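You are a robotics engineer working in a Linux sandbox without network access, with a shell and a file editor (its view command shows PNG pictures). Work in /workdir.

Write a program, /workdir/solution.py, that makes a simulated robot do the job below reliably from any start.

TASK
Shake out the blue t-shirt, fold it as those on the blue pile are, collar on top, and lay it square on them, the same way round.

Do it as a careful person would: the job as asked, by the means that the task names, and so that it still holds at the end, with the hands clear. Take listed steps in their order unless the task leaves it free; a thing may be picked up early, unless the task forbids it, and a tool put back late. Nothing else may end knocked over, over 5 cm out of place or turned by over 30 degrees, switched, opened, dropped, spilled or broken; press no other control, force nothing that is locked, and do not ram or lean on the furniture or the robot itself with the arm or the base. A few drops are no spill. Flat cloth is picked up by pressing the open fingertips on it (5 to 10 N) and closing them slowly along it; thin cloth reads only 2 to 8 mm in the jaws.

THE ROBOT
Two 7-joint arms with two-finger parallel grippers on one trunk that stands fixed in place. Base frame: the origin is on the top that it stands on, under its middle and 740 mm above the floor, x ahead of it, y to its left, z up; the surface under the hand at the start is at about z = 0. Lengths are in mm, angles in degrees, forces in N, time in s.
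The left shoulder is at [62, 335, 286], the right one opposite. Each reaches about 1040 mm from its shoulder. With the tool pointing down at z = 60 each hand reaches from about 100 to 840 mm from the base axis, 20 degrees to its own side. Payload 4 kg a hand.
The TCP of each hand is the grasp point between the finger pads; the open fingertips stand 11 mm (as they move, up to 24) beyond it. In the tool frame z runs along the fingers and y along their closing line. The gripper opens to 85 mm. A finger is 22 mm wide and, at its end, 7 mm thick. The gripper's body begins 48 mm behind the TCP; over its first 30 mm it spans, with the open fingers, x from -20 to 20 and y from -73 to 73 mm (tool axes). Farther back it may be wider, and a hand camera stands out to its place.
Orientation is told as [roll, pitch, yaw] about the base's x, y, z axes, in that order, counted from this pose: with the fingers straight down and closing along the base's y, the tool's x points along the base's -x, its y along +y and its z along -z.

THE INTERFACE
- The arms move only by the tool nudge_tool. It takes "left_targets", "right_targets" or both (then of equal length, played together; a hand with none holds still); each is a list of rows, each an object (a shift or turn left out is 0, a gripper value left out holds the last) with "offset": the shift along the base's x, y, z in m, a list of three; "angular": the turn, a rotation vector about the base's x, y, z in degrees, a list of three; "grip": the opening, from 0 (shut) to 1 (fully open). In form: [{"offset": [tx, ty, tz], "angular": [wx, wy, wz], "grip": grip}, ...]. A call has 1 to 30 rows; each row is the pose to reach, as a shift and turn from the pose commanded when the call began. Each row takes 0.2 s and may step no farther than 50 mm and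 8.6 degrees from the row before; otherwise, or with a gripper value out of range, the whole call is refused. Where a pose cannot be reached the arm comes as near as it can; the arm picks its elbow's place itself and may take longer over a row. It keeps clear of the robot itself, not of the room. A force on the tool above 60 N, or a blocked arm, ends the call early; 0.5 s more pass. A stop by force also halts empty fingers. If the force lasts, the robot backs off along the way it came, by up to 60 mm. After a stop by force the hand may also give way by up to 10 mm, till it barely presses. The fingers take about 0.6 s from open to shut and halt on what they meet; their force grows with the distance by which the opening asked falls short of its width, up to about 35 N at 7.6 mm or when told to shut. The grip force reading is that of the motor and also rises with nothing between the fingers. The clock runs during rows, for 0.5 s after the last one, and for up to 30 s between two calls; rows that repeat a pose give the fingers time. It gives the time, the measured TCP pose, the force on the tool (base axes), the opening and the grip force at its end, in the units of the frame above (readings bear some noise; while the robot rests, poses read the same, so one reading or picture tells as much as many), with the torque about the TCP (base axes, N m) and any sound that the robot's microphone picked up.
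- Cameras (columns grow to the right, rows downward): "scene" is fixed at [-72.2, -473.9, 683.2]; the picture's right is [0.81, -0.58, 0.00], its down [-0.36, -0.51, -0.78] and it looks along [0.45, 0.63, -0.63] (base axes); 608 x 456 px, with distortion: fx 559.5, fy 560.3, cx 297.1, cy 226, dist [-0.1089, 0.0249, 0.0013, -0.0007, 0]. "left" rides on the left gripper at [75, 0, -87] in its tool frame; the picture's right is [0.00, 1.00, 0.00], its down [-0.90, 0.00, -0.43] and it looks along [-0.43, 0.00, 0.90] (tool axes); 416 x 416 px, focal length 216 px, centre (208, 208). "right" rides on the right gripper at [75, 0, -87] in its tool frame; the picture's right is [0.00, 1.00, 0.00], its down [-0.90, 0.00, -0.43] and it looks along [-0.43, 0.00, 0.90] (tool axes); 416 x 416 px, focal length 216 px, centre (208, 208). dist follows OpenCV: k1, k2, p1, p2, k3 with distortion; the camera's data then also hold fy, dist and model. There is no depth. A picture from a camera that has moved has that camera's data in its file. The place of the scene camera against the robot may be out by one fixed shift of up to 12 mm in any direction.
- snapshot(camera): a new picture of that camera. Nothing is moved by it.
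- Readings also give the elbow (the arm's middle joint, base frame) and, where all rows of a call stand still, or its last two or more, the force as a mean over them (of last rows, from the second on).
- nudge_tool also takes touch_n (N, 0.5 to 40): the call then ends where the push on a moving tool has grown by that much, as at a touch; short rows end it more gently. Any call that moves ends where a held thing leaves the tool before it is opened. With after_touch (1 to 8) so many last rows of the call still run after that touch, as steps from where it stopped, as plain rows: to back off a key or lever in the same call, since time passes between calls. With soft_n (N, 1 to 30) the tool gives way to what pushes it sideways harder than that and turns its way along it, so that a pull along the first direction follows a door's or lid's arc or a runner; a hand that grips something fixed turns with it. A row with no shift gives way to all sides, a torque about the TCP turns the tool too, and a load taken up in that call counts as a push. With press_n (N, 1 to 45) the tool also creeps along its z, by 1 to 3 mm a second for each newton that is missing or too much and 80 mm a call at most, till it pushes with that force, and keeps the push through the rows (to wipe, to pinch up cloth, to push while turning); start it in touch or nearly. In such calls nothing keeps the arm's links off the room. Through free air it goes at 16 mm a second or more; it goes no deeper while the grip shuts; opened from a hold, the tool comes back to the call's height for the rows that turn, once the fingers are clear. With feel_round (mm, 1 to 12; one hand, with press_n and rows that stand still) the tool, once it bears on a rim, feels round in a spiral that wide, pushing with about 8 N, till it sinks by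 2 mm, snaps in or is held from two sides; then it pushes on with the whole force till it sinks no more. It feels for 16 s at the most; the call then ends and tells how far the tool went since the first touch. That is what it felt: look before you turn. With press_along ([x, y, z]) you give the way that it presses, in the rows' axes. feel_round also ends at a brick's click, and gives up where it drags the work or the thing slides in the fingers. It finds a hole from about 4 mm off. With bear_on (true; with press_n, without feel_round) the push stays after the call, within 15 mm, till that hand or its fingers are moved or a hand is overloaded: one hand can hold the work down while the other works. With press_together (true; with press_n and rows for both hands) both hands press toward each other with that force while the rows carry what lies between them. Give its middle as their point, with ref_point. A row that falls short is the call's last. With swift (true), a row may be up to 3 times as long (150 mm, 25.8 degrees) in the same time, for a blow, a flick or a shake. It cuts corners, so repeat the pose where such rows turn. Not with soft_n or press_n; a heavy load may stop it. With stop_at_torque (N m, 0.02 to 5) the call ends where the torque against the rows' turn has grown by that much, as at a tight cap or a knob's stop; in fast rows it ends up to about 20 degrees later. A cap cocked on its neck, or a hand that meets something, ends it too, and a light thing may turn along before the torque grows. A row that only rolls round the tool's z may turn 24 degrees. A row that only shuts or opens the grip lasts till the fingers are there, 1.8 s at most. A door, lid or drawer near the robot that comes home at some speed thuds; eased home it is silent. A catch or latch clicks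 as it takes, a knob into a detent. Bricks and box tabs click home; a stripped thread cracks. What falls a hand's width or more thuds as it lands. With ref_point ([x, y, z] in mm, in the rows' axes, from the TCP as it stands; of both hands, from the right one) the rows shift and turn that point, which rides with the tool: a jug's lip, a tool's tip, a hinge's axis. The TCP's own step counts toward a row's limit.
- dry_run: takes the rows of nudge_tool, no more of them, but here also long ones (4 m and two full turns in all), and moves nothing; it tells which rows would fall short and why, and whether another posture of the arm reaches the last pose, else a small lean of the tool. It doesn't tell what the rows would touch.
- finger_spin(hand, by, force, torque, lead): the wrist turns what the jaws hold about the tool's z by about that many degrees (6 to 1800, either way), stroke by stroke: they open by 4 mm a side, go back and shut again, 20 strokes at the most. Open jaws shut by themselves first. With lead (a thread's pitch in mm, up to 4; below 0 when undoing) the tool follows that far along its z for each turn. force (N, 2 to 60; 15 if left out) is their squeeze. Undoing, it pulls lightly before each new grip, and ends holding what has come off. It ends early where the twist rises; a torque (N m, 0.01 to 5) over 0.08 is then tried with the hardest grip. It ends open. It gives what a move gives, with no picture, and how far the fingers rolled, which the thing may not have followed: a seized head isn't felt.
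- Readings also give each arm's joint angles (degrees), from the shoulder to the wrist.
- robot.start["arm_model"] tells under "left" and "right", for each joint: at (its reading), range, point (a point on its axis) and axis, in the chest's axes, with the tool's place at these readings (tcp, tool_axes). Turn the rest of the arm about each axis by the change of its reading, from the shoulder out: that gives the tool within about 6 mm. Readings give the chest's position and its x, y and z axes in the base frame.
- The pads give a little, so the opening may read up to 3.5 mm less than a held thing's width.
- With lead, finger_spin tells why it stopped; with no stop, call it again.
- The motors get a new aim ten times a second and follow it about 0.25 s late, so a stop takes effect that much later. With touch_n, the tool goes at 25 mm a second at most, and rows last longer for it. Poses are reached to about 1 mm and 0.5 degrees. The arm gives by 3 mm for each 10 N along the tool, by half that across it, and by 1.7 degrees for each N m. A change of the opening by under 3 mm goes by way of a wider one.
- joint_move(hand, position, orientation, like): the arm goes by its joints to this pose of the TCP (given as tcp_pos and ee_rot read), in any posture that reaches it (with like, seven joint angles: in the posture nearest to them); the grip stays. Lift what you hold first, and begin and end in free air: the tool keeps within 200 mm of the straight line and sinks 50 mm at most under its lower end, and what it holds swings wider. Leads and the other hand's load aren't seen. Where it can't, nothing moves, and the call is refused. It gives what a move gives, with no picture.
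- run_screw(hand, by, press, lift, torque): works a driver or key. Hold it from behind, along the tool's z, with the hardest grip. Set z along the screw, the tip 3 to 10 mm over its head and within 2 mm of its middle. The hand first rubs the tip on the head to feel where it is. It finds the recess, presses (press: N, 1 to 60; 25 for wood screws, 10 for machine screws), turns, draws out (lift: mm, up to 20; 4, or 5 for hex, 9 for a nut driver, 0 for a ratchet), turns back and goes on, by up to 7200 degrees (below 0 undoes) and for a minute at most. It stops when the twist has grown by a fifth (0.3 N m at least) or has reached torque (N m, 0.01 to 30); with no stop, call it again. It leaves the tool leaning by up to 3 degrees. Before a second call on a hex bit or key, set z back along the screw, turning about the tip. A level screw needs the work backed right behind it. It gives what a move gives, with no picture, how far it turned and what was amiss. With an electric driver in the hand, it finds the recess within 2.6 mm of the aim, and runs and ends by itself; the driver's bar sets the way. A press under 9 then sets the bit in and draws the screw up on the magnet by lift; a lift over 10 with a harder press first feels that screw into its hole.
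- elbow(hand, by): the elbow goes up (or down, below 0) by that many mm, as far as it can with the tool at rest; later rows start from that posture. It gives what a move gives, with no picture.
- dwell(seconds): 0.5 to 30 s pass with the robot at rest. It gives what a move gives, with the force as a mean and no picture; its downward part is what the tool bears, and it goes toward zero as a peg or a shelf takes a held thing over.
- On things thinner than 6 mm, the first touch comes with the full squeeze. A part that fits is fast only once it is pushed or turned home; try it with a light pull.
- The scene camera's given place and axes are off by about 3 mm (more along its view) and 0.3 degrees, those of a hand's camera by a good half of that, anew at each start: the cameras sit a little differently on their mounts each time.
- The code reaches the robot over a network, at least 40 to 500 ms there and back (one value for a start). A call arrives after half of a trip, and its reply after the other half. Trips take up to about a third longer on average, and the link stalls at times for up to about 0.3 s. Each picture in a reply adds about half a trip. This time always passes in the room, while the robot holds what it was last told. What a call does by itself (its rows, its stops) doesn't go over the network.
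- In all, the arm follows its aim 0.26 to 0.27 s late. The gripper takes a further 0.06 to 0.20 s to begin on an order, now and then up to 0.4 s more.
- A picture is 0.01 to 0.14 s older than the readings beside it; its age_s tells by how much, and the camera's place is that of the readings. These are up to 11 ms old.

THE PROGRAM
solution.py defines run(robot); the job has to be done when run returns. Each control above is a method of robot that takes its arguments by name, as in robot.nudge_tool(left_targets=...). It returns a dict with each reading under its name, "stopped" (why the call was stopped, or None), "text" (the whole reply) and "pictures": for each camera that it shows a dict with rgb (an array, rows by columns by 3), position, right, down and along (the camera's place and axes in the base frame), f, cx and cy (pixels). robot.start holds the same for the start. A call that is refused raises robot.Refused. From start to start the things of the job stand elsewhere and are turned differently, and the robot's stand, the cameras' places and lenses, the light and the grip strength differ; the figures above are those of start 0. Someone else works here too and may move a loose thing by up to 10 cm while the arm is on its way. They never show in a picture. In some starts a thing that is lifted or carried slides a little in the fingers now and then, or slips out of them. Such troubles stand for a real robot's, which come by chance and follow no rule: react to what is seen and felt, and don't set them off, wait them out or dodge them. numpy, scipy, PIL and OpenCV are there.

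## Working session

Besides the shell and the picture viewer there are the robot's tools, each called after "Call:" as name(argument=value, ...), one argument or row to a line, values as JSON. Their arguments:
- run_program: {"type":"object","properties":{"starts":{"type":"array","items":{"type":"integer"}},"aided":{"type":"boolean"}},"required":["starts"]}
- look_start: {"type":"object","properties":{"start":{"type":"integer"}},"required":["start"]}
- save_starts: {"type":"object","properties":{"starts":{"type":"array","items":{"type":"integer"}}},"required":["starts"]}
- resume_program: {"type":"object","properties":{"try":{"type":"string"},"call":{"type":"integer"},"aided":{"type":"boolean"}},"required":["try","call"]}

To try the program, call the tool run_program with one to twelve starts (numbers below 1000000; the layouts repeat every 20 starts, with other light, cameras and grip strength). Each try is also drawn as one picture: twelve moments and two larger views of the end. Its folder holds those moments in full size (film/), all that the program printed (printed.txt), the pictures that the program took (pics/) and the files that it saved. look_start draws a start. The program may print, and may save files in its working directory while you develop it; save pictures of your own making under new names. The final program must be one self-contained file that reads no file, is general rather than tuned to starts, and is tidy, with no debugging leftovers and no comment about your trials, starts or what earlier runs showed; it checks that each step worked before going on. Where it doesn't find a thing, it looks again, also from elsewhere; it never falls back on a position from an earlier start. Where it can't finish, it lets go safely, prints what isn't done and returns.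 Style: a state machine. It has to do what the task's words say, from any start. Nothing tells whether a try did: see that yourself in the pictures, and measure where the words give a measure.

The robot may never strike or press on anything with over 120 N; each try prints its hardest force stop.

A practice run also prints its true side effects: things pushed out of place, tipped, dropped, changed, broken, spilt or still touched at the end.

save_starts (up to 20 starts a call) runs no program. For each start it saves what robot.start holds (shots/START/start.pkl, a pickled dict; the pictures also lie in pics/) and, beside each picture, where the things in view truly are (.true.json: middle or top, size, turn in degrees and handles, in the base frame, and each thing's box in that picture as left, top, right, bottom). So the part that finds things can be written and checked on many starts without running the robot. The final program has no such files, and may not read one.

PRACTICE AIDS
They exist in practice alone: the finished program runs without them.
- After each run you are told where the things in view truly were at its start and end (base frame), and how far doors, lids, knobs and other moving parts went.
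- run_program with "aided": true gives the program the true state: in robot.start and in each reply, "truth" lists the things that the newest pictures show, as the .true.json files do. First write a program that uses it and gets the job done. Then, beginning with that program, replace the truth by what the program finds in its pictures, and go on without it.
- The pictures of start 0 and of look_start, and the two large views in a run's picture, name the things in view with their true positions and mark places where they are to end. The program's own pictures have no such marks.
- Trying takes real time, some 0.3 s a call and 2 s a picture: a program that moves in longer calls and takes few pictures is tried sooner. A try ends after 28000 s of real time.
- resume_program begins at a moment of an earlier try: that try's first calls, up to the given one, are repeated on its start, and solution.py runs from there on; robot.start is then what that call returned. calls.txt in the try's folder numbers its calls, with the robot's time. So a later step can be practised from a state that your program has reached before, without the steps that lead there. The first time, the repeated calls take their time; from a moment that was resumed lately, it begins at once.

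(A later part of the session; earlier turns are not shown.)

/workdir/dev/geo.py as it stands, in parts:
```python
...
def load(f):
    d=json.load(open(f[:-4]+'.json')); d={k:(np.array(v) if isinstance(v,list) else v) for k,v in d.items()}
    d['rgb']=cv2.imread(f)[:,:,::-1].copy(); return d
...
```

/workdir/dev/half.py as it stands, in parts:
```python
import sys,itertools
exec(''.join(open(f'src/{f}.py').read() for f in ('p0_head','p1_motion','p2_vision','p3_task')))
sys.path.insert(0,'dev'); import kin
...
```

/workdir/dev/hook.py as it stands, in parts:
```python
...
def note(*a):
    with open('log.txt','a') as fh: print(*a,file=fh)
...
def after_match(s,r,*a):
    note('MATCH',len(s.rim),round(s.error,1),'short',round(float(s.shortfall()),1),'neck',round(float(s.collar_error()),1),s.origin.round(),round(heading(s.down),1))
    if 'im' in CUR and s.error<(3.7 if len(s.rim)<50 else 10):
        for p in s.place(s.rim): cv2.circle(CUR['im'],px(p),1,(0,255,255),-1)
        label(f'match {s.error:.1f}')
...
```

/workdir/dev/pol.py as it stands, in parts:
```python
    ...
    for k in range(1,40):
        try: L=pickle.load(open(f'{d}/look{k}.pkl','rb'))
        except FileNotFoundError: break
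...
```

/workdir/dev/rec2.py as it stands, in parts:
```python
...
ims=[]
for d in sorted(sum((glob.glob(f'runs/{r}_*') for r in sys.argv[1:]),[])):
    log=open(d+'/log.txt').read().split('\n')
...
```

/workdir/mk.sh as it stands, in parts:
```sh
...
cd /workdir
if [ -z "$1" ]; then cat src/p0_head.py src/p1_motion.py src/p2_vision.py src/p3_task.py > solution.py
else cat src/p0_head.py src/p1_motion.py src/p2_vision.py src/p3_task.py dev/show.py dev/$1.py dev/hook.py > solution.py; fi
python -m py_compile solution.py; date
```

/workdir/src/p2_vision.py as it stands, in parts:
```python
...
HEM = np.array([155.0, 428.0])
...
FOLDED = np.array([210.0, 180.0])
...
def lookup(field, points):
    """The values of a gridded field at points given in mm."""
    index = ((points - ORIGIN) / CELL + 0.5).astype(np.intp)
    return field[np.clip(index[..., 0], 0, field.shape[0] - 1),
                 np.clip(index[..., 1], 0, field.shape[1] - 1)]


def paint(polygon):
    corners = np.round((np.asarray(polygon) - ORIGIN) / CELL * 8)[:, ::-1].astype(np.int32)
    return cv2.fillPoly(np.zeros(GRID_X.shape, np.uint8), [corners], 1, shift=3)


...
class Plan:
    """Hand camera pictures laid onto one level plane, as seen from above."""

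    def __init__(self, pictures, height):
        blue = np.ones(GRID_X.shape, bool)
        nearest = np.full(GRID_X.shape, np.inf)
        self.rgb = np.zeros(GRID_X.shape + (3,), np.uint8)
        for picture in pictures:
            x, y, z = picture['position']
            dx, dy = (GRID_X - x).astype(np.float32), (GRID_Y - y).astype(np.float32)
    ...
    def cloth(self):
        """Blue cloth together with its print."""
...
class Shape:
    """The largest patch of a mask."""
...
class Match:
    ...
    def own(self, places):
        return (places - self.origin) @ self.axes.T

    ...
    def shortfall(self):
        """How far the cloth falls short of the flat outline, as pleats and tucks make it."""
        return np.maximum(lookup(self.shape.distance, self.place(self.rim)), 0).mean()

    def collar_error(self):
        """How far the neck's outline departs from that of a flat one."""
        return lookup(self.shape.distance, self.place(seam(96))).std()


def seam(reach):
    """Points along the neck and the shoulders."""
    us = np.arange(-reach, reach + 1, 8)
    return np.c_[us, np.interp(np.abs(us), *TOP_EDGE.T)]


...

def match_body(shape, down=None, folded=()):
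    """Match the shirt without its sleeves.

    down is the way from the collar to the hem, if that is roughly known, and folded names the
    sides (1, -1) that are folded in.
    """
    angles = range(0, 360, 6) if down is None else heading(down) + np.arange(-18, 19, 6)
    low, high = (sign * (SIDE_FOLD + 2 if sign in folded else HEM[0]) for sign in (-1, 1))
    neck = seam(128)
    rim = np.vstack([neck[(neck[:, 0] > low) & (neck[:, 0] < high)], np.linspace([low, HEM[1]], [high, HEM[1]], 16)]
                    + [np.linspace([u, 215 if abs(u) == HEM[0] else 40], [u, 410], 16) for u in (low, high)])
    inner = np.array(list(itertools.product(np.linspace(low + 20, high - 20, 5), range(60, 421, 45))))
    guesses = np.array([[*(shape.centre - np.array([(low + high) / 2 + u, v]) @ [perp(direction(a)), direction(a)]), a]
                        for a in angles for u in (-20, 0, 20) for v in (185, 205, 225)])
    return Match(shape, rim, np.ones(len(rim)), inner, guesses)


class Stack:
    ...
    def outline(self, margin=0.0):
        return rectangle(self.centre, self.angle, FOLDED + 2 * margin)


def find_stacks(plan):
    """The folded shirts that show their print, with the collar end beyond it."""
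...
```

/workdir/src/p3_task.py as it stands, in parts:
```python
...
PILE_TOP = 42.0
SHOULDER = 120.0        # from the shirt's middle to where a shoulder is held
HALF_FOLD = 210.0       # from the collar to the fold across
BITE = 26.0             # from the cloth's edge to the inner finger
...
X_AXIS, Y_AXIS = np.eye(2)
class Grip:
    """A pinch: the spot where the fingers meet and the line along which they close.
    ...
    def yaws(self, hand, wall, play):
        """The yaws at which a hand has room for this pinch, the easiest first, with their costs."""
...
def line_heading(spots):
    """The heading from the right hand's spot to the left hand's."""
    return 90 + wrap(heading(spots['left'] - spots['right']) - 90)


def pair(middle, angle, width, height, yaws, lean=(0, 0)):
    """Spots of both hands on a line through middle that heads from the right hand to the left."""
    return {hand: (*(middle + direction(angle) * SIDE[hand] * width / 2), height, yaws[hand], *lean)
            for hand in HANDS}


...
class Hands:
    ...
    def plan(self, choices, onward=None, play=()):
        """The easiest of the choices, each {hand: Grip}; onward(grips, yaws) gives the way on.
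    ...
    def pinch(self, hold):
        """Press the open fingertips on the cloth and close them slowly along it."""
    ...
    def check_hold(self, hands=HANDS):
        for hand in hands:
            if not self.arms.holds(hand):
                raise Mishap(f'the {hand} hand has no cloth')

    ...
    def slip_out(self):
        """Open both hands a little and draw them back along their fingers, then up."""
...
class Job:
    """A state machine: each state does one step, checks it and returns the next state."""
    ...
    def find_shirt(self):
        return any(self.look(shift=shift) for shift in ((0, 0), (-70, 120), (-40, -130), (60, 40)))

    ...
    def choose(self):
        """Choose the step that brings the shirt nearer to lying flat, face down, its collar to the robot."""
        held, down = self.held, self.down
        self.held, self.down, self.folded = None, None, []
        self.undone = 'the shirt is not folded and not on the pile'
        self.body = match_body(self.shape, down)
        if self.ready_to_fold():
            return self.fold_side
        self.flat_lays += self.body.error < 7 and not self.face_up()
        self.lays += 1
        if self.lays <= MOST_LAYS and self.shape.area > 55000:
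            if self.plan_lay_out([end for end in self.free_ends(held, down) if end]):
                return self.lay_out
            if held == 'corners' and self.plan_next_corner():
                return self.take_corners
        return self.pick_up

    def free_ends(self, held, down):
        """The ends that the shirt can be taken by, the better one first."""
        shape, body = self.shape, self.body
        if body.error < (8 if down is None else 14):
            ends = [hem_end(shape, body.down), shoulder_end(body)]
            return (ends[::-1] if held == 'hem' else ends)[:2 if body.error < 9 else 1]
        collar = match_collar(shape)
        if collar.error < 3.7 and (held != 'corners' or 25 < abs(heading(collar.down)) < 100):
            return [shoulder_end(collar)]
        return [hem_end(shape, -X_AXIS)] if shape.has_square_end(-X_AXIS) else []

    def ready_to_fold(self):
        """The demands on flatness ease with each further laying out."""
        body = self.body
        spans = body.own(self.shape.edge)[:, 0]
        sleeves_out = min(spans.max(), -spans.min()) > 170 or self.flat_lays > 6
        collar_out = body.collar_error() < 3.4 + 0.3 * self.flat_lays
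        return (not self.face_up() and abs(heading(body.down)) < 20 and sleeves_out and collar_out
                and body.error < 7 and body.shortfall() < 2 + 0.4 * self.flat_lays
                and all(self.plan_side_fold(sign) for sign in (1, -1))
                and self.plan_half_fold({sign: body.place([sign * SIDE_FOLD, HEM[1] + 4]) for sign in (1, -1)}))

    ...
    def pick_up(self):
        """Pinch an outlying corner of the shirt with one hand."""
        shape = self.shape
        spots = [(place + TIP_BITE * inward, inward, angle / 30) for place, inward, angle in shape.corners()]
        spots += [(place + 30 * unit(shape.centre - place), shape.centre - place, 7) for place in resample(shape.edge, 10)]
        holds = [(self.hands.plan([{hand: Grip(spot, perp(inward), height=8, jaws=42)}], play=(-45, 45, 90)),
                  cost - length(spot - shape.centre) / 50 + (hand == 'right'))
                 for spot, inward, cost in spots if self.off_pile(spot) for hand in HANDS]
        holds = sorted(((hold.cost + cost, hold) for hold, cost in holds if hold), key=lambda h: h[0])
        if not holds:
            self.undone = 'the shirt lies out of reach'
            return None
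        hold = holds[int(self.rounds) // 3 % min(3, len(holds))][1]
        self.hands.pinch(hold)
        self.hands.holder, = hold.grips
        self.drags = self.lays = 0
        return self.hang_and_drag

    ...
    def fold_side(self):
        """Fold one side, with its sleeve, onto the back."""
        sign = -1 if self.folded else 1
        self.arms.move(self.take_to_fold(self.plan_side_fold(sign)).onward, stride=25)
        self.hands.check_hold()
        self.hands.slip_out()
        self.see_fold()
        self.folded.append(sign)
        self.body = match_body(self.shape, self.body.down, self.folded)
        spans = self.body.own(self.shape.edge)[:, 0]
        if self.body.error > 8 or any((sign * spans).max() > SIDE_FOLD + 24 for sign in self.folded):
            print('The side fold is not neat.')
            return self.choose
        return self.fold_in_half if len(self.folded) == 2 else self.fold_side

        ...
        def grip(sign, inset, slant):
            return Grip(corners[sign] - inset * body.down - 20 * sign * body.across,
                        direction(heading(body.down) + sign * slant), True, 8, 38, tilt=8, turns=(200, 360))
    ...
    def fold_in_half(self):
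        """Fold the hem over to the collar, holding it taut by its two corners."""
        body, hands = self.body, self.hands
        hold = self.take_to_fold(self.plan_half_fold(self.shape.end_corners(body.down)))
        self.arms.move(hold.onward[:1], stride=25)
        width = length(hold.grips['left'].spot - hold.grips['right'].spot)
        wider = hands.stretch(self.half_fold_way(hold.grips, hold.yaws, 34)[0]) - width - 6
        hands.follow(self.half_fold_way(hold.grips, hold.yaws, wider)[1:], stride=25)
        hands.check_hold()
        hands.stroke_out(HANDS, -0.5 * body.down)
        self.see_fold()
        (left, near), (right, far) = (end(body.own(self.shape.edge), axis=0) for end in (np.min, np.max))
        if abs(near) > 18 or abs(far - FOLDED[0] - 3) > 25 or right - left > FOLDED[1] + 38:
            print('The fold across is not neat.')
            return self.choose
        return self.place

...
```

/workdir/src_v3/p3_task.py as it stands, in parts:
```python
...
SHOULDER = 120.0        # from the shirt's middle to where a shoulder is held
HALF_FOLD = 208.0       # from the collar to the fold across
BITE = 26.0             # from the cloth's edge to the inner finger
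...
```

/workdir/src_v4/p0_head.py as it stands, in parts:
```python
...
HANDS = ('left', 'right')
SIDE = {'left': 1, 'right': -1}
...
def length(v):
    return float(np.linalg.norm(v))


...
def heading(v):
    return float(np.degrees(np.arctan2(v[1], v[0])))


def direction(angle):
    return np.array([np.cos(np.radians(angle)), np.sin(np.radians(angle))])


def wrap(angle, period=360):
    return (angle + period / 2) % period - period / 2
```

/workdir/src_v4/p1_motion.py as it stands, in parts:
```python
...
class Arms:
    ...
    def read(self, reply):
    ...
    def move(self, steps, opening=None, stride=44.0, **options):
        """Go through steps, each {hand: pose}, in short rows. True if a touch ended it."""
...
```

```bash
cd /workdir && cat > dev/tab.py <<'E'
import sys,glob,pickle,re
exec(''.join(open(f'src/{f}.py').read() for f in ('p0_head','p1_motion','p2_vision')))
for d in sorted(sum((glob.glob(f'runs/{r}_*') for r in sys.argv[1:]),[])):
    folded=[]; down=None
    for k in range(1,60):
        try: L=pickle.load(open(f'{d}/look{k}.pkl','rb'))
        except FileNotFoundError: break
        if len(L['pictures'])<2: continue
        P=Plan(L['pictures'],3)
        if k==1: pile=find_stacks(Plan(L['pictures'],39))[0]
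        sh=Shape(P.cloth()&(1-paint(pile.outline(24))))
        if sh.area<55000: continue
        if L['state']=='fold_side': folded=folded+[-1 if folded else 1]
        elif L['state']=='survey': folded=[]; down=L.get('down')
        else: continue
        b=match_body(sh,down,folded); down=b.down; sp=b.own(sh.edge)
        print(d[5:].replace('_start',':'),k,str(L.get('done'))[:6],folded,f"area {sh.area/1000:.0f} err {b.error:.1f} short {b.shortfall():.1f} neck {b.collar_error():.1f} at {b.origin.round()} {heading(b.down):.0f} u {sp[:,0].min():.0f} {sp[:,0].max():.0f} v {sp[:,1].min():.0f} {sp[:,1].max():.0f} up {int(((sh.distance<-6)&P.pale).sum()*4>2000)}")
E
python dev/tab.py 014 010
```

```text
010:41 4 spread [] area 72 err 20.5 short 41.3 neck 31.0 at [605. -74.] 117 u -185 182 v -12 455 up 0
010:41 5 spread [] area 113 err 10.6 short 12.0 neck 4.9 at [195. 193.] -9 u -204 142 v 4 405 up 0
010:41 6 hem [] area 116 err 10.1 short 11.3 neck 4.9 at [146. 133.] -7 u -209 149 v 1 416 up 0
010:41 7 should [] area 124 err 9.1 short 12.0 neck 3.7 at [153.  67.] 1 u -189 241 v 0 399 up 0
010:41 8 hem [] area 112 err 10.3 short 17.6 neck 4.3 at [194.  59.] 4 u -189 197 v 5 372 up 0
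010:41 9 should [] area 125 err 8.9 short 16.4 neck 5.2 at [122. 105.] -0 u -240 196 v 48 433 up 0
010:41 10 hem [] area 125 err 6.9 short 7.0 neck 3.3 at [143.  58.] 4 u -182 206 v 4 410 up 0
010:41 11 None [1] area 96 err 6.8 short 7.3 neck 2.9 at [145.  60.] 3 u -182 96 v 3 427 up 0
010:41 12 None [1, -1] area 69 err 7.2 short 7.0 neck 3.0 at [144.  64.] 2 u -89 92 v 4 425 up 0
010:41 16 spread [] area 59 err 22.2 short 62.1 neck 42.9 at [694. -37.] 133 u -165 157 v 6 377 up 0
010:42 4 spread [] area 85 err 16.8 short 26.6 neck 8.2 at [519. 375.] -95 u -168 95 v 9 483 up 0
010:42 7 spread [] area 61 err 21.2 short 38.2 neck 9.8 at [ 490. -109.] 87 u -92 157 v -7 475 up 0
010:42 8 spread [] area 100 err 13.0 short 19.4 neck 7.0 at [585. 125.] 174 u -162 160 v -2 385 up 0
010:42 11 spread [] area 74 err 19.6 short 40.8 neck 22.3 at [497. 345.] -89 u -156 91 v -30 476 up 0
010:42 12 should [] area 105 err 12.5 short 21.1 neck 13.8 at [159.  17.] 13 u -160 228 v 11 377 up 1
010:42 15 spread [] area 60 err 22.5 short 49.8 neck 39.7 at [492. 314.] -89 u -186 88 v -56 456 up 1
010:42 16 spread [] area 116 err 9.5 short 23.3 neck 11.5 at [699. 103.] 180 u -251 225 v 51 439 up 0
010:42 17 hem [] area 125 err 6.7 short 9.1 neck 7.9 at [ 379. -129.] 92 u -192 176 v 28 432 up 0
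010:43 4 spread [] area 78 err 19.1 short 32.5 neck 25.6 at [564. 289.] -105 u -164 143 v -13 464 up 1
010:43 5 should [] area 109 err 11.9 short 28.5 neck 9.8 at [105.  21.] -4 u -173 221 v 63 437 up 1
010:43 8 spread [] area 87 err 17.1 short 23.2 neck 23.8 at [500. 309.] -99 u -156 146 v -29 467 up 1
010:43 9 should [] area 118 err 10.4 short 14.0 neck 3.5 at [374. 227.] -90 u -223 195 v -1 390 up 1
010:43 10 hem [] area 106 err 12.1 short 21.6 neck 6.2 at [192.  -7.] 6 u -178 223 v -6 374 up 0
010:43 13 spread [] area 80 err 17.0 short 30.5 neck 36.2 at [ 605. -151.] 116 u -162 164 v -11 438 up 1
010:43 14 should [] area 117 err 10.9 short 23.2 neck 12.2 at [115.  42.] -1 u -207 218 v 49 431 up 1
010:43 15 hem [] area 125 err 8.3 short 14.2 neck 10.9 at [ 372. -194.] 90 u -195 235 v 28 431 up 0
010:44 9 spread [] area 77 err 17.8 short 29.0 neck 7.7 at [515. 307.] -91 u -160 77 v 4 480 up 0
010:44 12 spread [] area 80 err 18.0 short 27.0 neck 5.2 at [490. 314.] -88 u -167 87 v 6 491 up 0
010:44 13 spread [] area 91 err 15.9 short 25.9 neck 7.4 at [195.  72.] 5 u -185 137 v -7 379 up 1
010:44 14 spread [] area 73 err 17.8 short 36.9 neck 37.8 at [631. 272.] -121 u -156 180 v -0 434 up 1
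010:47 4 spread [] area 80 err 16.0 short 35.6 neck 4.1 at [339. -80.] 70 u -149 158 v 9 426 up 1
010:47 5 spread [] area 86 err 15.8 short 23.9 neck 20.3 at [ 459. -100.] 105 u -154 154 v 1 427 up 0
010:47 6 should [] area 124 err 8.4 short 8.6 neck 6.2 at [ 59. 143.] -10 u -212 205 v 12 424 up 0
010:47 7 hem [] area 121 err 7.8 short 13.5 neck 6.2 at [ 64. 112.] -2 u -169 187 v 43 430 up 0
010:47 8 should [] area 130 err 4.4 short 3.1 neck 1.2 at [76. 94.] -2 u -184 206 v 2 422 up 0
010:47 9 None [1] area 100 err 3.2 short 2.7 neck 2.2 at [76. 92.] -1 u -182 95 v 3 424 up 0
010:47 10 None [1, -1] area 77 err 3.5 short 1.8 neck 2.1 at [77. 87.] 0 u -101 93 v 1 427 up 0
010:49 5 spread [] area 64 err 21.6 short 50.2 neck 23.5 at [409. 367.] -79 u -174 91 v 1 491 up 0
010:49 6 spread [] area 110 err 11.0 short 17.1 neck 3.4 at [126. 138.] -2 u -191 179 v 1 378 up 1
010:49 7 should [] area 115 err 12.0 short 23.0 neck 12.8 at [ 372. -125.] 96 u -173 234 v 39 429 up 1
010:49 10 spread [] area 100 err 12.2 short 25.1 neck 14.2 at [345. 337.] -93 u -154 171 v -16 442 up 0
010:49 11 spread [] area 73 err 18.1 short 41.5 neck 11.0 at [594. 125.] 170 u -158 191 v 44 391 up 0
010:49 12 spread [] area 92 err 15.1 short 29.0 neck 21.0 at [378. 355.] -90 u -154 138 v 15 433 up 0
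010:49 15 spread [] area 106 err 12.4 short 25.0 neck 13.0 at [318. -96.] 88 u -166 156 v -30 467 up 0
010:49 16 spread [] area 89 err 16.3 short 38.8 neck 33.7 at [149. 176.] -6 u -193 180 v 26 398 up 1
010:49 17 spread [] area 105 err 13.4 short 21.2 neck 6.8 at [356. 321.] -94 u -211 167 v 5 362 up 0
014:50 4 corner [] area 82 err 17.1 short 24.5 neck 8.7 at [460. 329.] -90 u -178 94 v 1 465 up 0
014:50 5 hem [] area 111 err 12.4 short 19.3 neck 6.1 at [145.   3.] 18 u -188 234 v 1 423 up 0
014:50 6 should [] area 134 err 4.4 short 4.2 neck 2.7 at [71. 41.] 0 u -229 231 v 3 427 up 0
014:50 7 None [1] area 104 err 4.1 short 3.9 neck 2.7 at [73. 44.] -0 u -232 98 v 3 426 up 0
014:50 8 None [1, -1] area 74 err 3.4 short 2.8 neck 2.6 at [76. 45.] -1 u -91 100 v -1 432 up 0
014:51 4 corner [] area 104 err 13.4 short 14.0 neck 20.5 at [518. 298.] -105 u -159 193 v -15 453 up 0
014:51 5 should [] area 131 err 5.6 short 5.4 neck 4.0 at [133.  22.] -0 u -208 220 v -1 431 up 0
014:51 6 hem [] area 132 err 2.5 short 1.9 neck 3.4 at [106.  46.] -1 u -204 188 v 3 431 up 0
014:51 7 None [1] area 104 err 2.1 short 1.5 neck 3.6 at [107.  43.] -1 u -203 94 v 3 429 up 0
014:51 8 None [1, -1] area 74 err 2.5 short 2.0 neck 4.4 at [108.  47.] -1 u -92 92 v 1 433 up 0
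014:51 13 corner [] area 92 err 14.3 short 25.1 neck 6.6 at [435. 282.] -93 u -140 159 v -39 426 up 0
014:51 14 hem [] area 136 err 3.4 short 1.6 neck 2.8 at [ 371. -183.] 90 u -205 205 v -1 427 up 0
014:51 15 should [] area 137 err 2.4 short 0.9 neck 4.0 at [142.  40.] -1 u -202 204 v 0 432 up 0
014:51 16 None [1] area 105 err 2.2 short 1.2 neck 4.1 at [143.  33.] -0 u -196 96 v 0 432 up 0
014:51 17 None [1, -1] area 76 err 2.6 short 1.2 neck 4.2 at [146.  37.] -1 u -92 96 v -1 434 up 0
014:54 5 corner [] area 72 err 20.1 short 31.7 neck 11.4 at [498. 324.] -101 u -93 172 v 5 468 up 0
014:54 6 hem [] area 110 err 11.2 short 17.5 neck 3.4 at [218. 103.] -3 u -193 181 v 1 384 up 0
014:54 7 should [] area 125 err 6.0 short 5.9 neck 6.6 at [129.  59.] -7 u -190 181 v 6 432 up 0
014:54 8 hem [] area 134 err 2.6 short 1.9 neck 4.8 at [108.  32.] -0 u -219 195 v -1 435 up 0
014:54 9 should [] area 136 err 2.3 short 1.8 neck 3.1 at [135.  26.] -1 u -224 206 v 2 429 up 0
014:54 10 None [1] area 102 err 3.5 short 3.3 neck 4.7 at [136.  15.] 0 u -216 89 v 2 432 up 0
014:54 11 None [1, -1] area 77 err 2.9 short 1.6 neck 5.8 at [137.  13.] 0 u -96 92 v 1 437 up 0
014:54 16 corner [] area 63 err 21.5 short 43.6 neck 38.7 at [ 654. -121.] 121 u -130 156 v 3 388 up 0
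014:55 6 corner [] area 96 err 14.4 short 18.9 neck 21.6 at [ 446. -125.] 109 u -177 158 v 1 497 up 1
014:55 7 should [] area 130 err 3.8 short 2.9 neck 3.8 at [303. -96.] 93 u -188 186 v 3 430 up 1
014:55 8 hem [] area 136 err 2.4 short 1.0 neck 3.1 at [65. 96.] 0 u -231 192 v 0 432 up 0
014:55 9 None [1] area 110 err 1.8 short 0.5 neck 2.9 at [ 67. 105.] -1 u -237 94 v 0 434 up 0
014:55 10 None [1, -1] area 79 err 2.3 short 0.4 neck 3.6 at [ 69. 114.] -3 u -96 94 v -1 440 up 0
014:56 4 corner [] area 84 err 17.1 short 22.2 neck 10.9 at [446. 370.] -92 u -111 162 v 4 478 up 0
014:56 5 hem [] area 119 err 10.3 short 12.3 neck 6.2 at [215. 211.] -13 u -241 182 v -8 403 up 0
014:56 6 should [] area 132 err 2.7 short 2.2 neck 3.6 at [138. 108.] -3 u -231 192 v 6 428 up 0
014:56 7 None [1] area 109 err 3.2 short 1.8 neck 3.7 at [141. 119.] -4 u -242 101 v 3 429 up 0
014:56 8 None [1, -1] area 78 err 3.1 short 1.6 neck 4.2 at [141. 122.] -5 u -95 101 v 3 432 up 0
014:59 12 corner [] area 86 err 16.4 short 27.1 neck 6.7 at [400. 351.] -88 u -184 78 v 6 482 up 0
014:59 13 corner [] area 108 err 12.9 short 19.3 neck 4.1 at [108. 106.] 5 u -186 199 v 6 382 up 1
```

```bash
cd /workdir && python - <<'E'
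p='src/p2_vision.py'; s=open(p).read()
def rep(a,b):
    global s
    assert a in s,a
    s=s.replace(a,b)
rep("def match_body(shape, down=None, folded=()):","def match_body(shape, down=None, folded=(), hem=HEM[1]):")
rep("""    down is the way from the collar to the hem, if that is roughly known, and folded names the
    sides (1, -1) that are folded in.""","""    down is the way from the collar to the hem, if that is roughly known, folded names the
    sides (1, -1) that are folded in, and hem is the shirt's length.""")
rep("np.linspace([low, HEM[1]], [high, HEM[1]], 16)","np.linspace([low, hem], [high, hem], 16)")
rep("[u, 410], 16)","[u, hem - 15], 16)")
rep("range(60, 421, 45)","np.linspace(60, hem - 20, 9)")
rep("for v in (185, 205, 225)]","for v in hem / 2 - np.array([30, 10, -10])]")
rep('''
    def collar_error(self):
        """How far the neck's outline departs from that of a flat one."""
        return lookup(self.shape.distance, self.place(seam(96))).std()
''','')
open(p,'w').write(s)
p='src/p3_task.py'; s=open(p).read()
rep("        collar_out = body.collar_error() < 3.4 + 0.3 * self.flat_lays\n","        ease = 0.4 * self.flat_lays\n")
rep("""sleeves_out and collar_out
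                and body.error < 7 and body.shortfall() < 2 + 0.4 * self.flat_lays""","""sleeves_out
                and body.error < 3.6 + ease and body.shortfall() < 2.6 + ease""")
rep("""        shape, body = self.shape, self.body
        if body.error < (8""","""        shape = self.shape
        body = min(self.body, match_body(shape, down, hem=HEM[1] - 30), key=lambda match: match.error)
        if body.error < (8""")
rep("if self.body.error > 8 or any(","if self.body.error > 7 or any(")
rep("HALF_FOLD = 210.0  ","HALF_FOLD = 208.0  ")
rep("if abs(near) > 18 or abs(far - FOLDED[0] - 3) > 25 or right - left > FOLDED[1] + 38:","if not -30 < near < 18 or abs(far - HALF_FOLD - 3) > 22 or right - left > FOLDED[1] + 40:")
open(p,'w').write(s)
s=open('dev/hook.py').read()
s=s.replace("'neck',round(float(s.collar_error()),1),","")
open('dev/hook.py','w').write(s)
E
cat > dev/e1.py <<'E'

LIMIT=1e9; MISHAPS=0
SHOT_STATES=('fold_in_half','place')
exec_V=None
def variant(): note('VARIANT',K,V)
def resume(job):
    if V.get('at','half')=='half':
        job.find_shirt(); job.folded=[1,-1]; job.body=match_body(job.shape,X_AXIS,job.folded); job.prepare=job.fold_in_half
    job.placings=5
def place(self):
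        pile, body, bite = self.pile, self.body, V['bite']
        us, vs = body.own(self.shape.edge).T
        sides = {hand: SIDE[hand] * ((SIDE[hand] * us[vs > vs.max() - 70]).max() - V.get('side',20)) for hand in HANDS}
        folds=[vs[np.abs(us - side) < 8].max() for side in sides.values()]
        fold = np.mean(folds); note('FOLDS',np.round(folds),sides)
        grips = {hand: Grip(body.place([side, fold - bite]), body.down, True, height=12, jaws=V['jaws'], tilt=V['tilt'], turns=V['turns'])
                 for hand, side in sides.items()}
        if V['top']:
            for g in grips.values(): g.start=g.spot.copy()
        spots = {hand: grip.spot for hand, grip in grips.items()}
        total=fold+V['mig']
        width, hanging = length(spots['left'] - spots['right']), total - V['stub']
        ahead = -direction(pile.angle)
        tail = pile.centre - ahead * total / 2

        def way(_, yaws):
            turned = {hand: yaws[hand] + wrap(pile.angle + 90 - line_heading(spots)) for hand in HANDS}
            lift = [{hand: (*(spots[hand] - body.down * on), up, yaws[hand]) for hand in HANDS}
                    for on, up in ((20, 90), (70, 190), (90, PILE_TOP + hanging + 30))]
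            return lift + [pair(tail + ahead * on, pile.angle + 90, width, PILE_TOP + up, turned, ahead * lean)
                           for on, up, lean in ((-V['pre'], hanging + 30, 0), (-V['pre'], hanging - 4, 0), (25, hanging - 18, 0),
                                                (0.48*hanging, 0.66*hanging, 5), (hanging - 25, 55, 10), (hanging, 20, 15))]
        hold = self.hands.plan([grips], way, (-25, 25))
        self.hands.pinch(hold)
        self.placings += 1
        self.arms.move(hold.onward[:4], stride=30)
        self.hands.check_hold()
        self.arms.move(hold.onward[4:], stride=22)
        self.hands.slip_out()
        return self.check
Job.place=place
E
cat > dev/mke.sh <<'E'
#!/bin/bash
cd /workdir; (cat dev/$1.py; echo "V=dict($2)") > dev/cur.py; ./mk.sh cur
E
chmod +x dev/mke.sh; ./mk.sh v4; sed -n 1,200p dev/fake.py | grep -n "400\|391\|HEM" ; dev/fakes.sh; dev/mke.sh e1 "top=0,bite=32,jaws=46,tilt=9,turns=(200,360),mig=10,stub=25,pre=10"
```

```text
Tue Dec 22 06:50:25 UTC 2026
8:HALF=np.array([[0,12],[30,10],[51,0],[135,44],[242,120],[185,198],[153,182],HEM]); OUTLINE=np.vstack([HALF,HALF[:0:-1]*[-1,1]])
55:    P=resample(OUTLINE,400); k=P@n-d; Q=P[sign*k>=0]; return Q
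58:    a,b=np.array([px_+160,py_+610.]),np.array([px_+160,py_+140.]); a,b=(a,b)[::mirror]; H=HEM-[10,10]; S=np.array([-190.,85]); t=unit(S-H); n=perp(t); e=unit(b-a)
67:    F.down=L.ahead*(1 if E.end=='hem' else -1); F.o_=L.tail-(0 if E.end=='hem' else 400*F.down)
69:    Q=resample(OUTLINE,400); Q[:,0]=np.clip(Q[:,0],-SLV,SLV); flat(Q)
78:            F.polys=[p+np.array([[0,0],[60,-200*k],[40,-400*k],[0,-450*k],[-50,-380*k],[-50,-200*k]])]
84:                Q=resample(OUTLINE,400); Q[:,0]=np.clip(Q[:,0],-SLV,SLV)
fake/f305_265_-1_up_start1: prepare lay_out shoulders 0 (3.5) lay_out hem 90 (12.5) fold_side (13.4) fold_side (13.0) fold_in_half (188.1)    tight 7 place (28.2) 
fake/f305_265_1_up_start0: prepare lay_out shoulders 180 (9.9) lay_out hem 90 (20.7) fold_side (14.1) fold_side (15.6) fold_in_half (188.0)    tight 7 place (28.2) 
fake/f305_365_-1_up_start1: prepare lay_out shoulders 0 (3.9) lay_out hem 90 (12.5) fold_side (11.8) fold_side (11.0) fold_in_half (180.3) place (29.1) 
fake/f305_365_1_up_start0: prepare lay_out shoulders 180 (6.1) lay_out hem 90 (14.7) fold_side (12.9) fold_side (13.8) fold_in_half (181.0) place (27.3) 
fake/f355_265_-1_up_start1: prepare lay_out shoulders 0 (4.5) lay_out hem 90 (6.5) fold_side (6.4) fold_side (6.0) fold_in_half (146.6) place (24.6) 
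fake/f355_265_1_up_start0: prepare lay_out shoulders 180 (11.2) lay_out hem 90 (12.5) fold_side (6.0) fold_side (7.5) fold_in_half (146.0) place (24.6) 
fake/f355_365_-1_up_start1: prepare lay_out shoulders 0 (4.7) lay_out hem 90 (5.6) fold_side (6.1) fold_side (6.0) fold_in_half (144.4) place (23.9) 
fake/f355_365_1_up_start0: prepare lay_out shoulders 180 (7.2) lay_out hem 90 (8.5) fold_side (6.5) fold_side (6.0) fold_in_half (144.5) place (23.9) 
fake/f405_265_-1_up_start1: prepare lay_out shoulders 0 (5.1) lay_out hem 90 (4.9) fold_side (5.5) fold_side (4.6) fold_in_half (129.2) place (23.0) 
fake/f405_265_1_up_start0: prepare lay_out shoulders 180 (12.1) lay_out hem 90 (10.1) fold_side (5.1) fold_side (5.8) fold_in_half (129.4) place (23.0) 
fake/f405_365_-1_up_start1: prepare lay_out shoulders 0 (5.4) lay_out hem 90 (4.8) fold_side (5.3) fold_side (4.8) fold_in_half (127.9) place (23.0) 
fake/f405_365_1_up_start0: prepare lay_out shoulders 180 (7.3) lay_out hem 90 (7.4) fold_side (5.4) fold_side (4.9) fold_in_half (127.9) place (22.9) 
     12 The folded shirt lies square on the pile.
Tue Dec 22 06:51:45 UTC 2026
```

Call:
resume_program(
  try="014_start56",
  call=72,
)

```text
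start 56: the program ran to its end; ended at 219 s after 7 calls; force stops 1, the hardest at 60 N; side effects: none; picture: runs/015_start56/film.png
truly, at the start (base frame, mm): blue t-shirt middle [172.0, 113.0, 22.0]; folded blue t-shirt middle [405.0, -265.0, 31.0], turned -89.0 degrees; folded blue t-shirt middle [415.0, -260.0, 10.0], turned -91.0 degrees
truly, at the end (base frame, mm): blue t-shirt middle [226.0, -153.0, 25.0]; folded blue t-shirt middle [406.0, -268.0, 31.0], turned -92.0 degrees; folded blue t-shirt middle [416.0, -265.0, 10.0], turned -93.0 degrees
fold_in_half: the arms have no room for the fold
```

```bash
cd /workdir; cat runs/015_start56/log.txt | cut -c1-330; sed -n 64,78p runs/014_start56/calls.txt; grep -B8 "== fold_in_half" runs/014_start56/log.txt | cut -c1-250
```

```text
VARIANT 56 {'top': 0, 'bite': 32, 'jaws': 46, 'tilt': 9, 'turns': (200, 360), 'mig': 10, 'stub': 25, 'pre': 10}
1 [] nudge5 t=203.8 w=3 c=0.6 | L 296 174 478 r 0 -0 -0 F -1 -0 0 o=85.3 q 114 -13 62 79 12 106 131 | R 297 -176 477 r -0 0 0 F -0 0 -0 o=84.9 q -102 2 -134 76 2 105 149
   !! stops so far: 1, the hardest at 60 N
4 [] nudge3 t=205.7 w=2 c=0.0 | L 239 249 422 r 0 -0 0 F 0 1 -0 o=85.3 q 102 -29 38 99 18 104 117 | R 297 -176 477 r -0 0 0 F -0 -0 0 o=84.9 q -102 2 -134 77 2 105 149
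   !! stops so far: 1, the hardest at 60 N
5 [] joint0 t=210.4 w=5 c=0.0 | L 240 250 423 r 0 0 0 F -1 -0 -1 o=85.3 q 18 -16 -4 98 -1 98 158 | R 297 -176 477 r -0 0 0 F 1 -0 1 o=84.9 q -102 2 -134 77 2 105 149
   !! stops so far: 1, the hardest at 60 N
6 [] nudge3 t=211.7 w=2 c=0.0 | L 240 250 423 r 0 0 0 F -1 1 0 o=85.3 q 18 -16 -4 98 -1 98 158 | R 240 -250 423 r 0 -0 0 F -0 0 0 o=84.9 q -102 20 -145 97 12 99 138
   !! stops so far: 1, the hardest at 60 N
7 [] joint0 t=218.8 w=7 c=0.0 | L 240 250 423 r 0 0 0 F 0 -0 1 o=85.3 q 18 -16 -4 98 -1 98 158 | R 240 -250 424 r 0 -0 -0 F -0 1 -0 o=84.9 q 16 -16 -4 98 -1 98 159
   !! stops so far: 1, the hardest at 60 N
LOOK 1 call 7 wall 628.0 pile (array([ 404., -267.]), -1.2) area 37972.0
MATCH 71 19.8 short 43.2 [  48. -242.] 18.8
== fold_in_half
MISHAP in fold_in_half the arms have no room for the fold
== recover
LIMIT
64 180.4 s snapshot
65 180.7 s snapshot
66 187.2 s nudge_tool
67 189.2 s nudge_tool
68 192.2 s nudge_tool
69 196.8 s nudge_tool
70 204.5 s nudge_tool
71 209.8 s nudge_tool
72 211.1 s nudge_tool
73 211.3 s snapshot
74 211.6 s snapshot
75 217.4 s nudge_tool
76 222.6 s nudge_tool
77 224.5 s nudge_tool
78 227.4 s nudge_tool
67 [fold_side] nudge6 t=189.2 w=5 c=0.0 | L 239 -116 33 r -0 0 175 F 0 -0 0 o=30.5 q 72 43 6 99 -6 38 -57 | R 543 -54 33 r -0 -7 -5 F 0 -0 0 o=29.6 q 15 52 -30 89 42 45 111
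68 [fold_side] nudge11P t=192.2 w=29 c=0.0 | L 241 -103 26 r 0 0 175 F 1 -2 6 o=2.9 q 71 43 6 102 -6 35 -56 | R 546 -40 27 r 0 -8 -5 F -1 -2 6 o=4.1 q 16 53 -30 87 42 45 111
69 [fold_side] nudge18 t=196.8 w=55 c=0.0 | L 266 148 36 r 32 -17 170 F 1 1 0 o=2.9 q -16 47 -30 132 -27 24 23 | R 546 35 36 r -30 -12 -2 F -1 1 -0 o=3.5 q 44 71 -19 45 44 88 111
70 [fold_side] nudge10 t=204.5 w=90 c=0.0 | L 280 170 169 r 32 -16 170 F -1 1 -1 o=29.6 q -21 23 -30 125 -25 54 16 | R 540 54 170 r -29 -12 -2 F -1 0 0 o=29.9 q 47 65 -19 33 42 104 120
71 [fold_side] nudge23 t=209.8 w=7 c=0.0 | L 293 175 443 r -2 3 20 F -1 0 -0 o=85.2 q -18 -4 -42 85 -7 99 135 | R 324 -146 442 r -4 -2 -1 F 0 1 0 o=85.1 q 9 3 -32 79 6 99 139
72 [fold_side] nudge3 t=211.1 w=2 c=0.0 | L 295 175 477 r 0 0 -0 F 1 0 0 o=85.2 q -14 -2 -44 77 -2 105 150 | R 295 -176 478 r 0 0 0 F 0 1 0 o=85.1 q 4 -2 -27 77 -1 105 149
LOOK 8 call 74 wall 628.0 pile (array([ 402., -263.]), 1.9) area 77512.0
MATCH 71 5.3 short 0.5 neck 4.4 [144. 124.] -5.0
== fold_in_half
```

View /workdir/runs/015_start56/film.png

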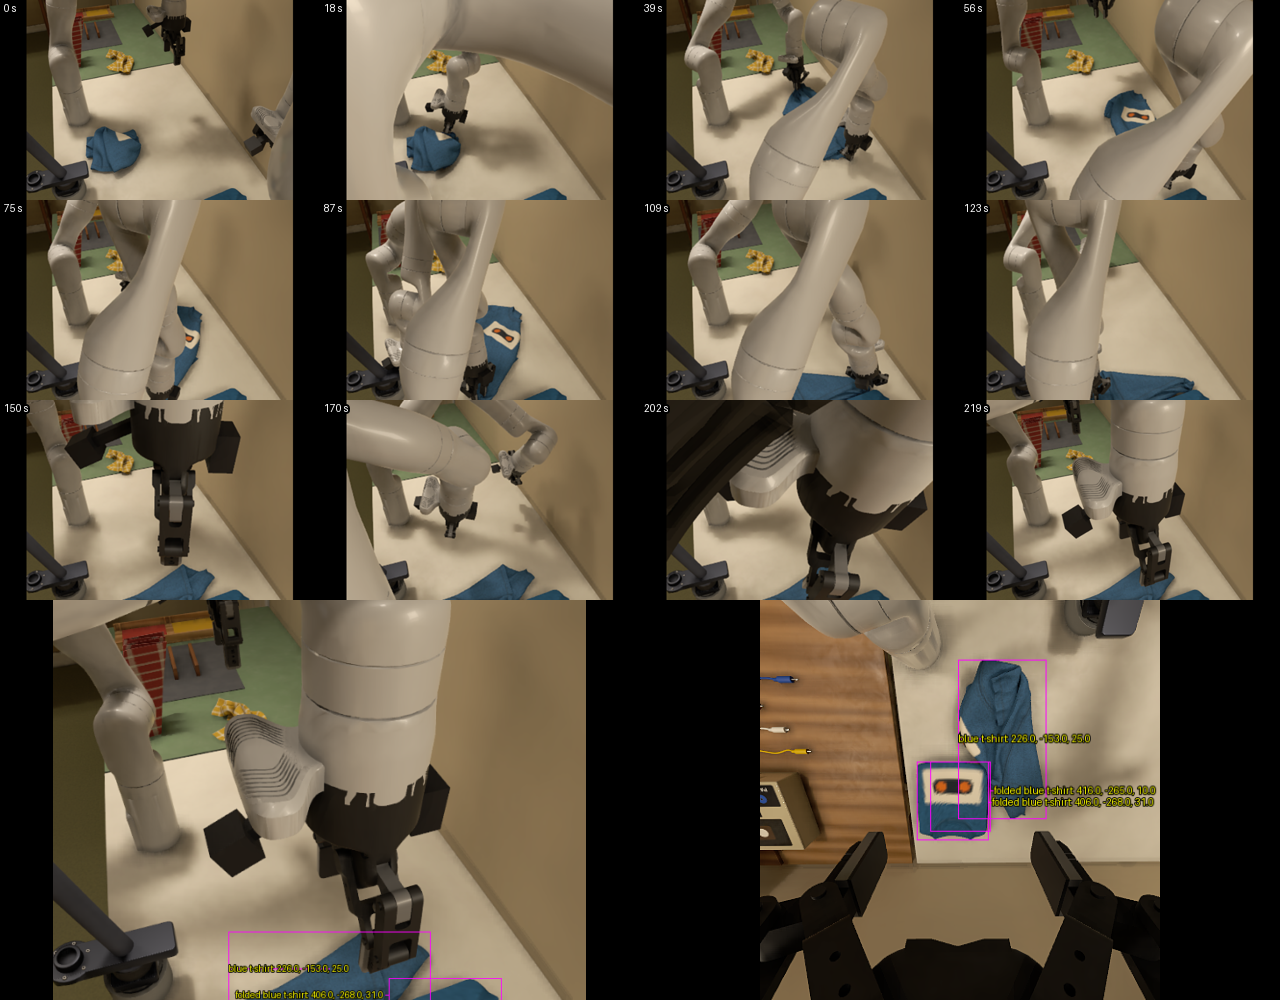

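```bash
cd /workdir && paste <(head -76 runs/014_start56/calls.txt) <(head -76 runs/015_start56/calls.txt) | awk '{print $1,$2,$4,$6,$8}' | tr '\n' ';'; ls runs | tr '\n' ' '; grep -n "STOP" runs/014_start56/log.txt | cut -c1-60
```

```text
1 2.2 nudge_tool 2.2 nudge_tool;2 2.5 snapshot 2.5 snapshot;3 2.7 snapshot 2.7 snapshot;4 4.2 nudge_tool 4.2 nudge_tool;5 10.9 joint_move 10.9 joint_move;6 15.0 nudge_tool 14.9 nudge_tool;7 17.9 nudge_tool 17.9 nudge_tool;8 22.3 nudge_tool 22.2 nudge_tool;9 24.8 nudge_tool 24.8 nudge_tool;10 29.2 nudge_tool 29.2 nudge_tool;11 33.1 nudge_tool 32.3 nudge_tool;12 33.3 snapshot 32.4 snapshot;13 37.8 nudge_tool 36.1 nudge_tool;14 40.7 nudge_tool 39.0 nudge_tool;15 44.1 nudge_tool 42.3 nudge_tool;16 46.0 nudge_tool 44.0 nudge_tool;17 50.6 nudge_tool 48.6 nudge_tool;18 53.5 nudge_tool 51.3 nudge_tool;19 57.8 nudge_tool 55.6 nudge_tool;20 60.4 nudge_tool 58.1 nudge_tool;21 60.6 snapshot 58.2 snapshot;22 64.2 nudge_tool 61.8 nudge_tool;23 67.1 nudge_tool 64.8 nudge_tool;24 70.5 nudge_tool 66.2 nudge_tool;25 72.9 nudge_tool 68.7 nudge_tool;26 74.0 nudge_tool 69.8 nudge_tool;27 76.2 nudge_tool 71.7 nudge_tool;28 78.2 nudge_tool 73.7 nudge_tool;29 82.8 nudge_tool 74.7 nudge_tool;30 86.0 nudge_tool 77.7 nudge_tool;31 89.7 nudge_tool 80.9 nudge_tool;32 89.8 snapshot 81.1 snapshot;33 90.1 snapshot 81.3 snapshot;34 94.7 nudge_tool 86.8 nudge_tool;35 97.7 nudge_tool 89.6 nudge_tool;36 101.5 nudge_tool 93.8 nudge_tool;37 103.3 nudge_tool 99.7 nudge_tool;38 105.2 nudge_tool 100.8 nudge_tool;39 107.5 nudge_tool 102.9 nudge_tool;40 110.0 nudge_tool 103.9 nudge_tool;41 116.2 nudge_tool 109.5 nudge_tool;42 120.0 nudge_tool 112.5 nudge_tool;43 124.3 nudge_tool 116.8 nudge_tool;44 124.5 snapshot 116.9 snapshot;45 124.8 snapshot 117.2 snapshot;46 131.3 nudge_tool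 123.4 nudge_tool;47 134.3 nudge_tool 126.3 nudge_tool;48 138.5 nudge_tool 129.9 nudge_tool;49 140.1 nudge_tool 131.3 nudge_tool;50 141.0 nudge_tool 132.3 nudge_tool;51 143.2 nudge_tool 134.4 nudge_tool;52 145.7 nudge_tool 136.2 nudge_tool;53 151.4 nudge_tool 141.5 nudge_tool;54 154.4 nudge_tool 144.5 nudge_tool;55 157.9 nudge_tool 149.7 nudge_tool;56 158.1 snapshot 149.9 snapshot;57 158.4 snapshot 150.2 snapshot;58 166.8 nudge_tool 159.0 nudge_tool;59 168.2 nudge_tool 160.1 nudge_tool;60 171.1 nudge_tool 163.0 nudge_tool;61 174.1 nudge_tool 166.2 nudge_tool;62 177.4 nudge_tool 169.6 nudge_tool;63 180.2 nudge_tool 174.1 nudge_tool;64 180.4 snapshot 174.4 snapshot;65 180.7 snapshot 174.6 snapshot;66 187.2 nudge_tool 181.2 nudge_tool;67 189.2 nudge_tool 183.1 nudge_tool;68 192.2 nudge_tool 186.0 nudge_tool;69 196.8 nudge_tool 188.1 nudge_tool;70 204.5 nudge_tool 191.9 nudge_tool;71 209.8 nudge_tool 197.1 nudge_tool;72 211.1 nudge_tool 202.0 nudge_tool;73 211.3 snapshot 203.8 nudge_tool;74 211.6 snapshot 204.0 snapshot;75 217.4 nudge_tool 204.3 snapshot;76 222.6 nudge_tool 205.7 nudge_tool;002_start1 003_start18 004_start17 004_start18 004_start5 005_start0 005_start1 005_start12 005_start13 005_start2 005_start3 005_start4 005_start5 005_start6 005_start7 005_start8 005_start9 006_start20 006_start21 006_start22 006_start23 006_start24 006_start25 006_start26 006_start27 006_start28 006_start29 006_start32 006_start33 007_start26 008_start28 009_start20 009_start24 009_start25 009_start26 009_start28 009_start33 010_start41 010_start42 010_start43 010_start44 010_start47 010_start49 011_start47 012_start47 013_start47 014_start50 014_start51 014_start54 014_start55 014_start56 014_start59 015_start56 38:25 [spread] nudge3T t=72.9 w=20 c=0.0 | L 378 368 462 r -
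56:37 [spread] nudge9T t=103.3 w=16 c=0.0 | L 377 265 461 r 
```

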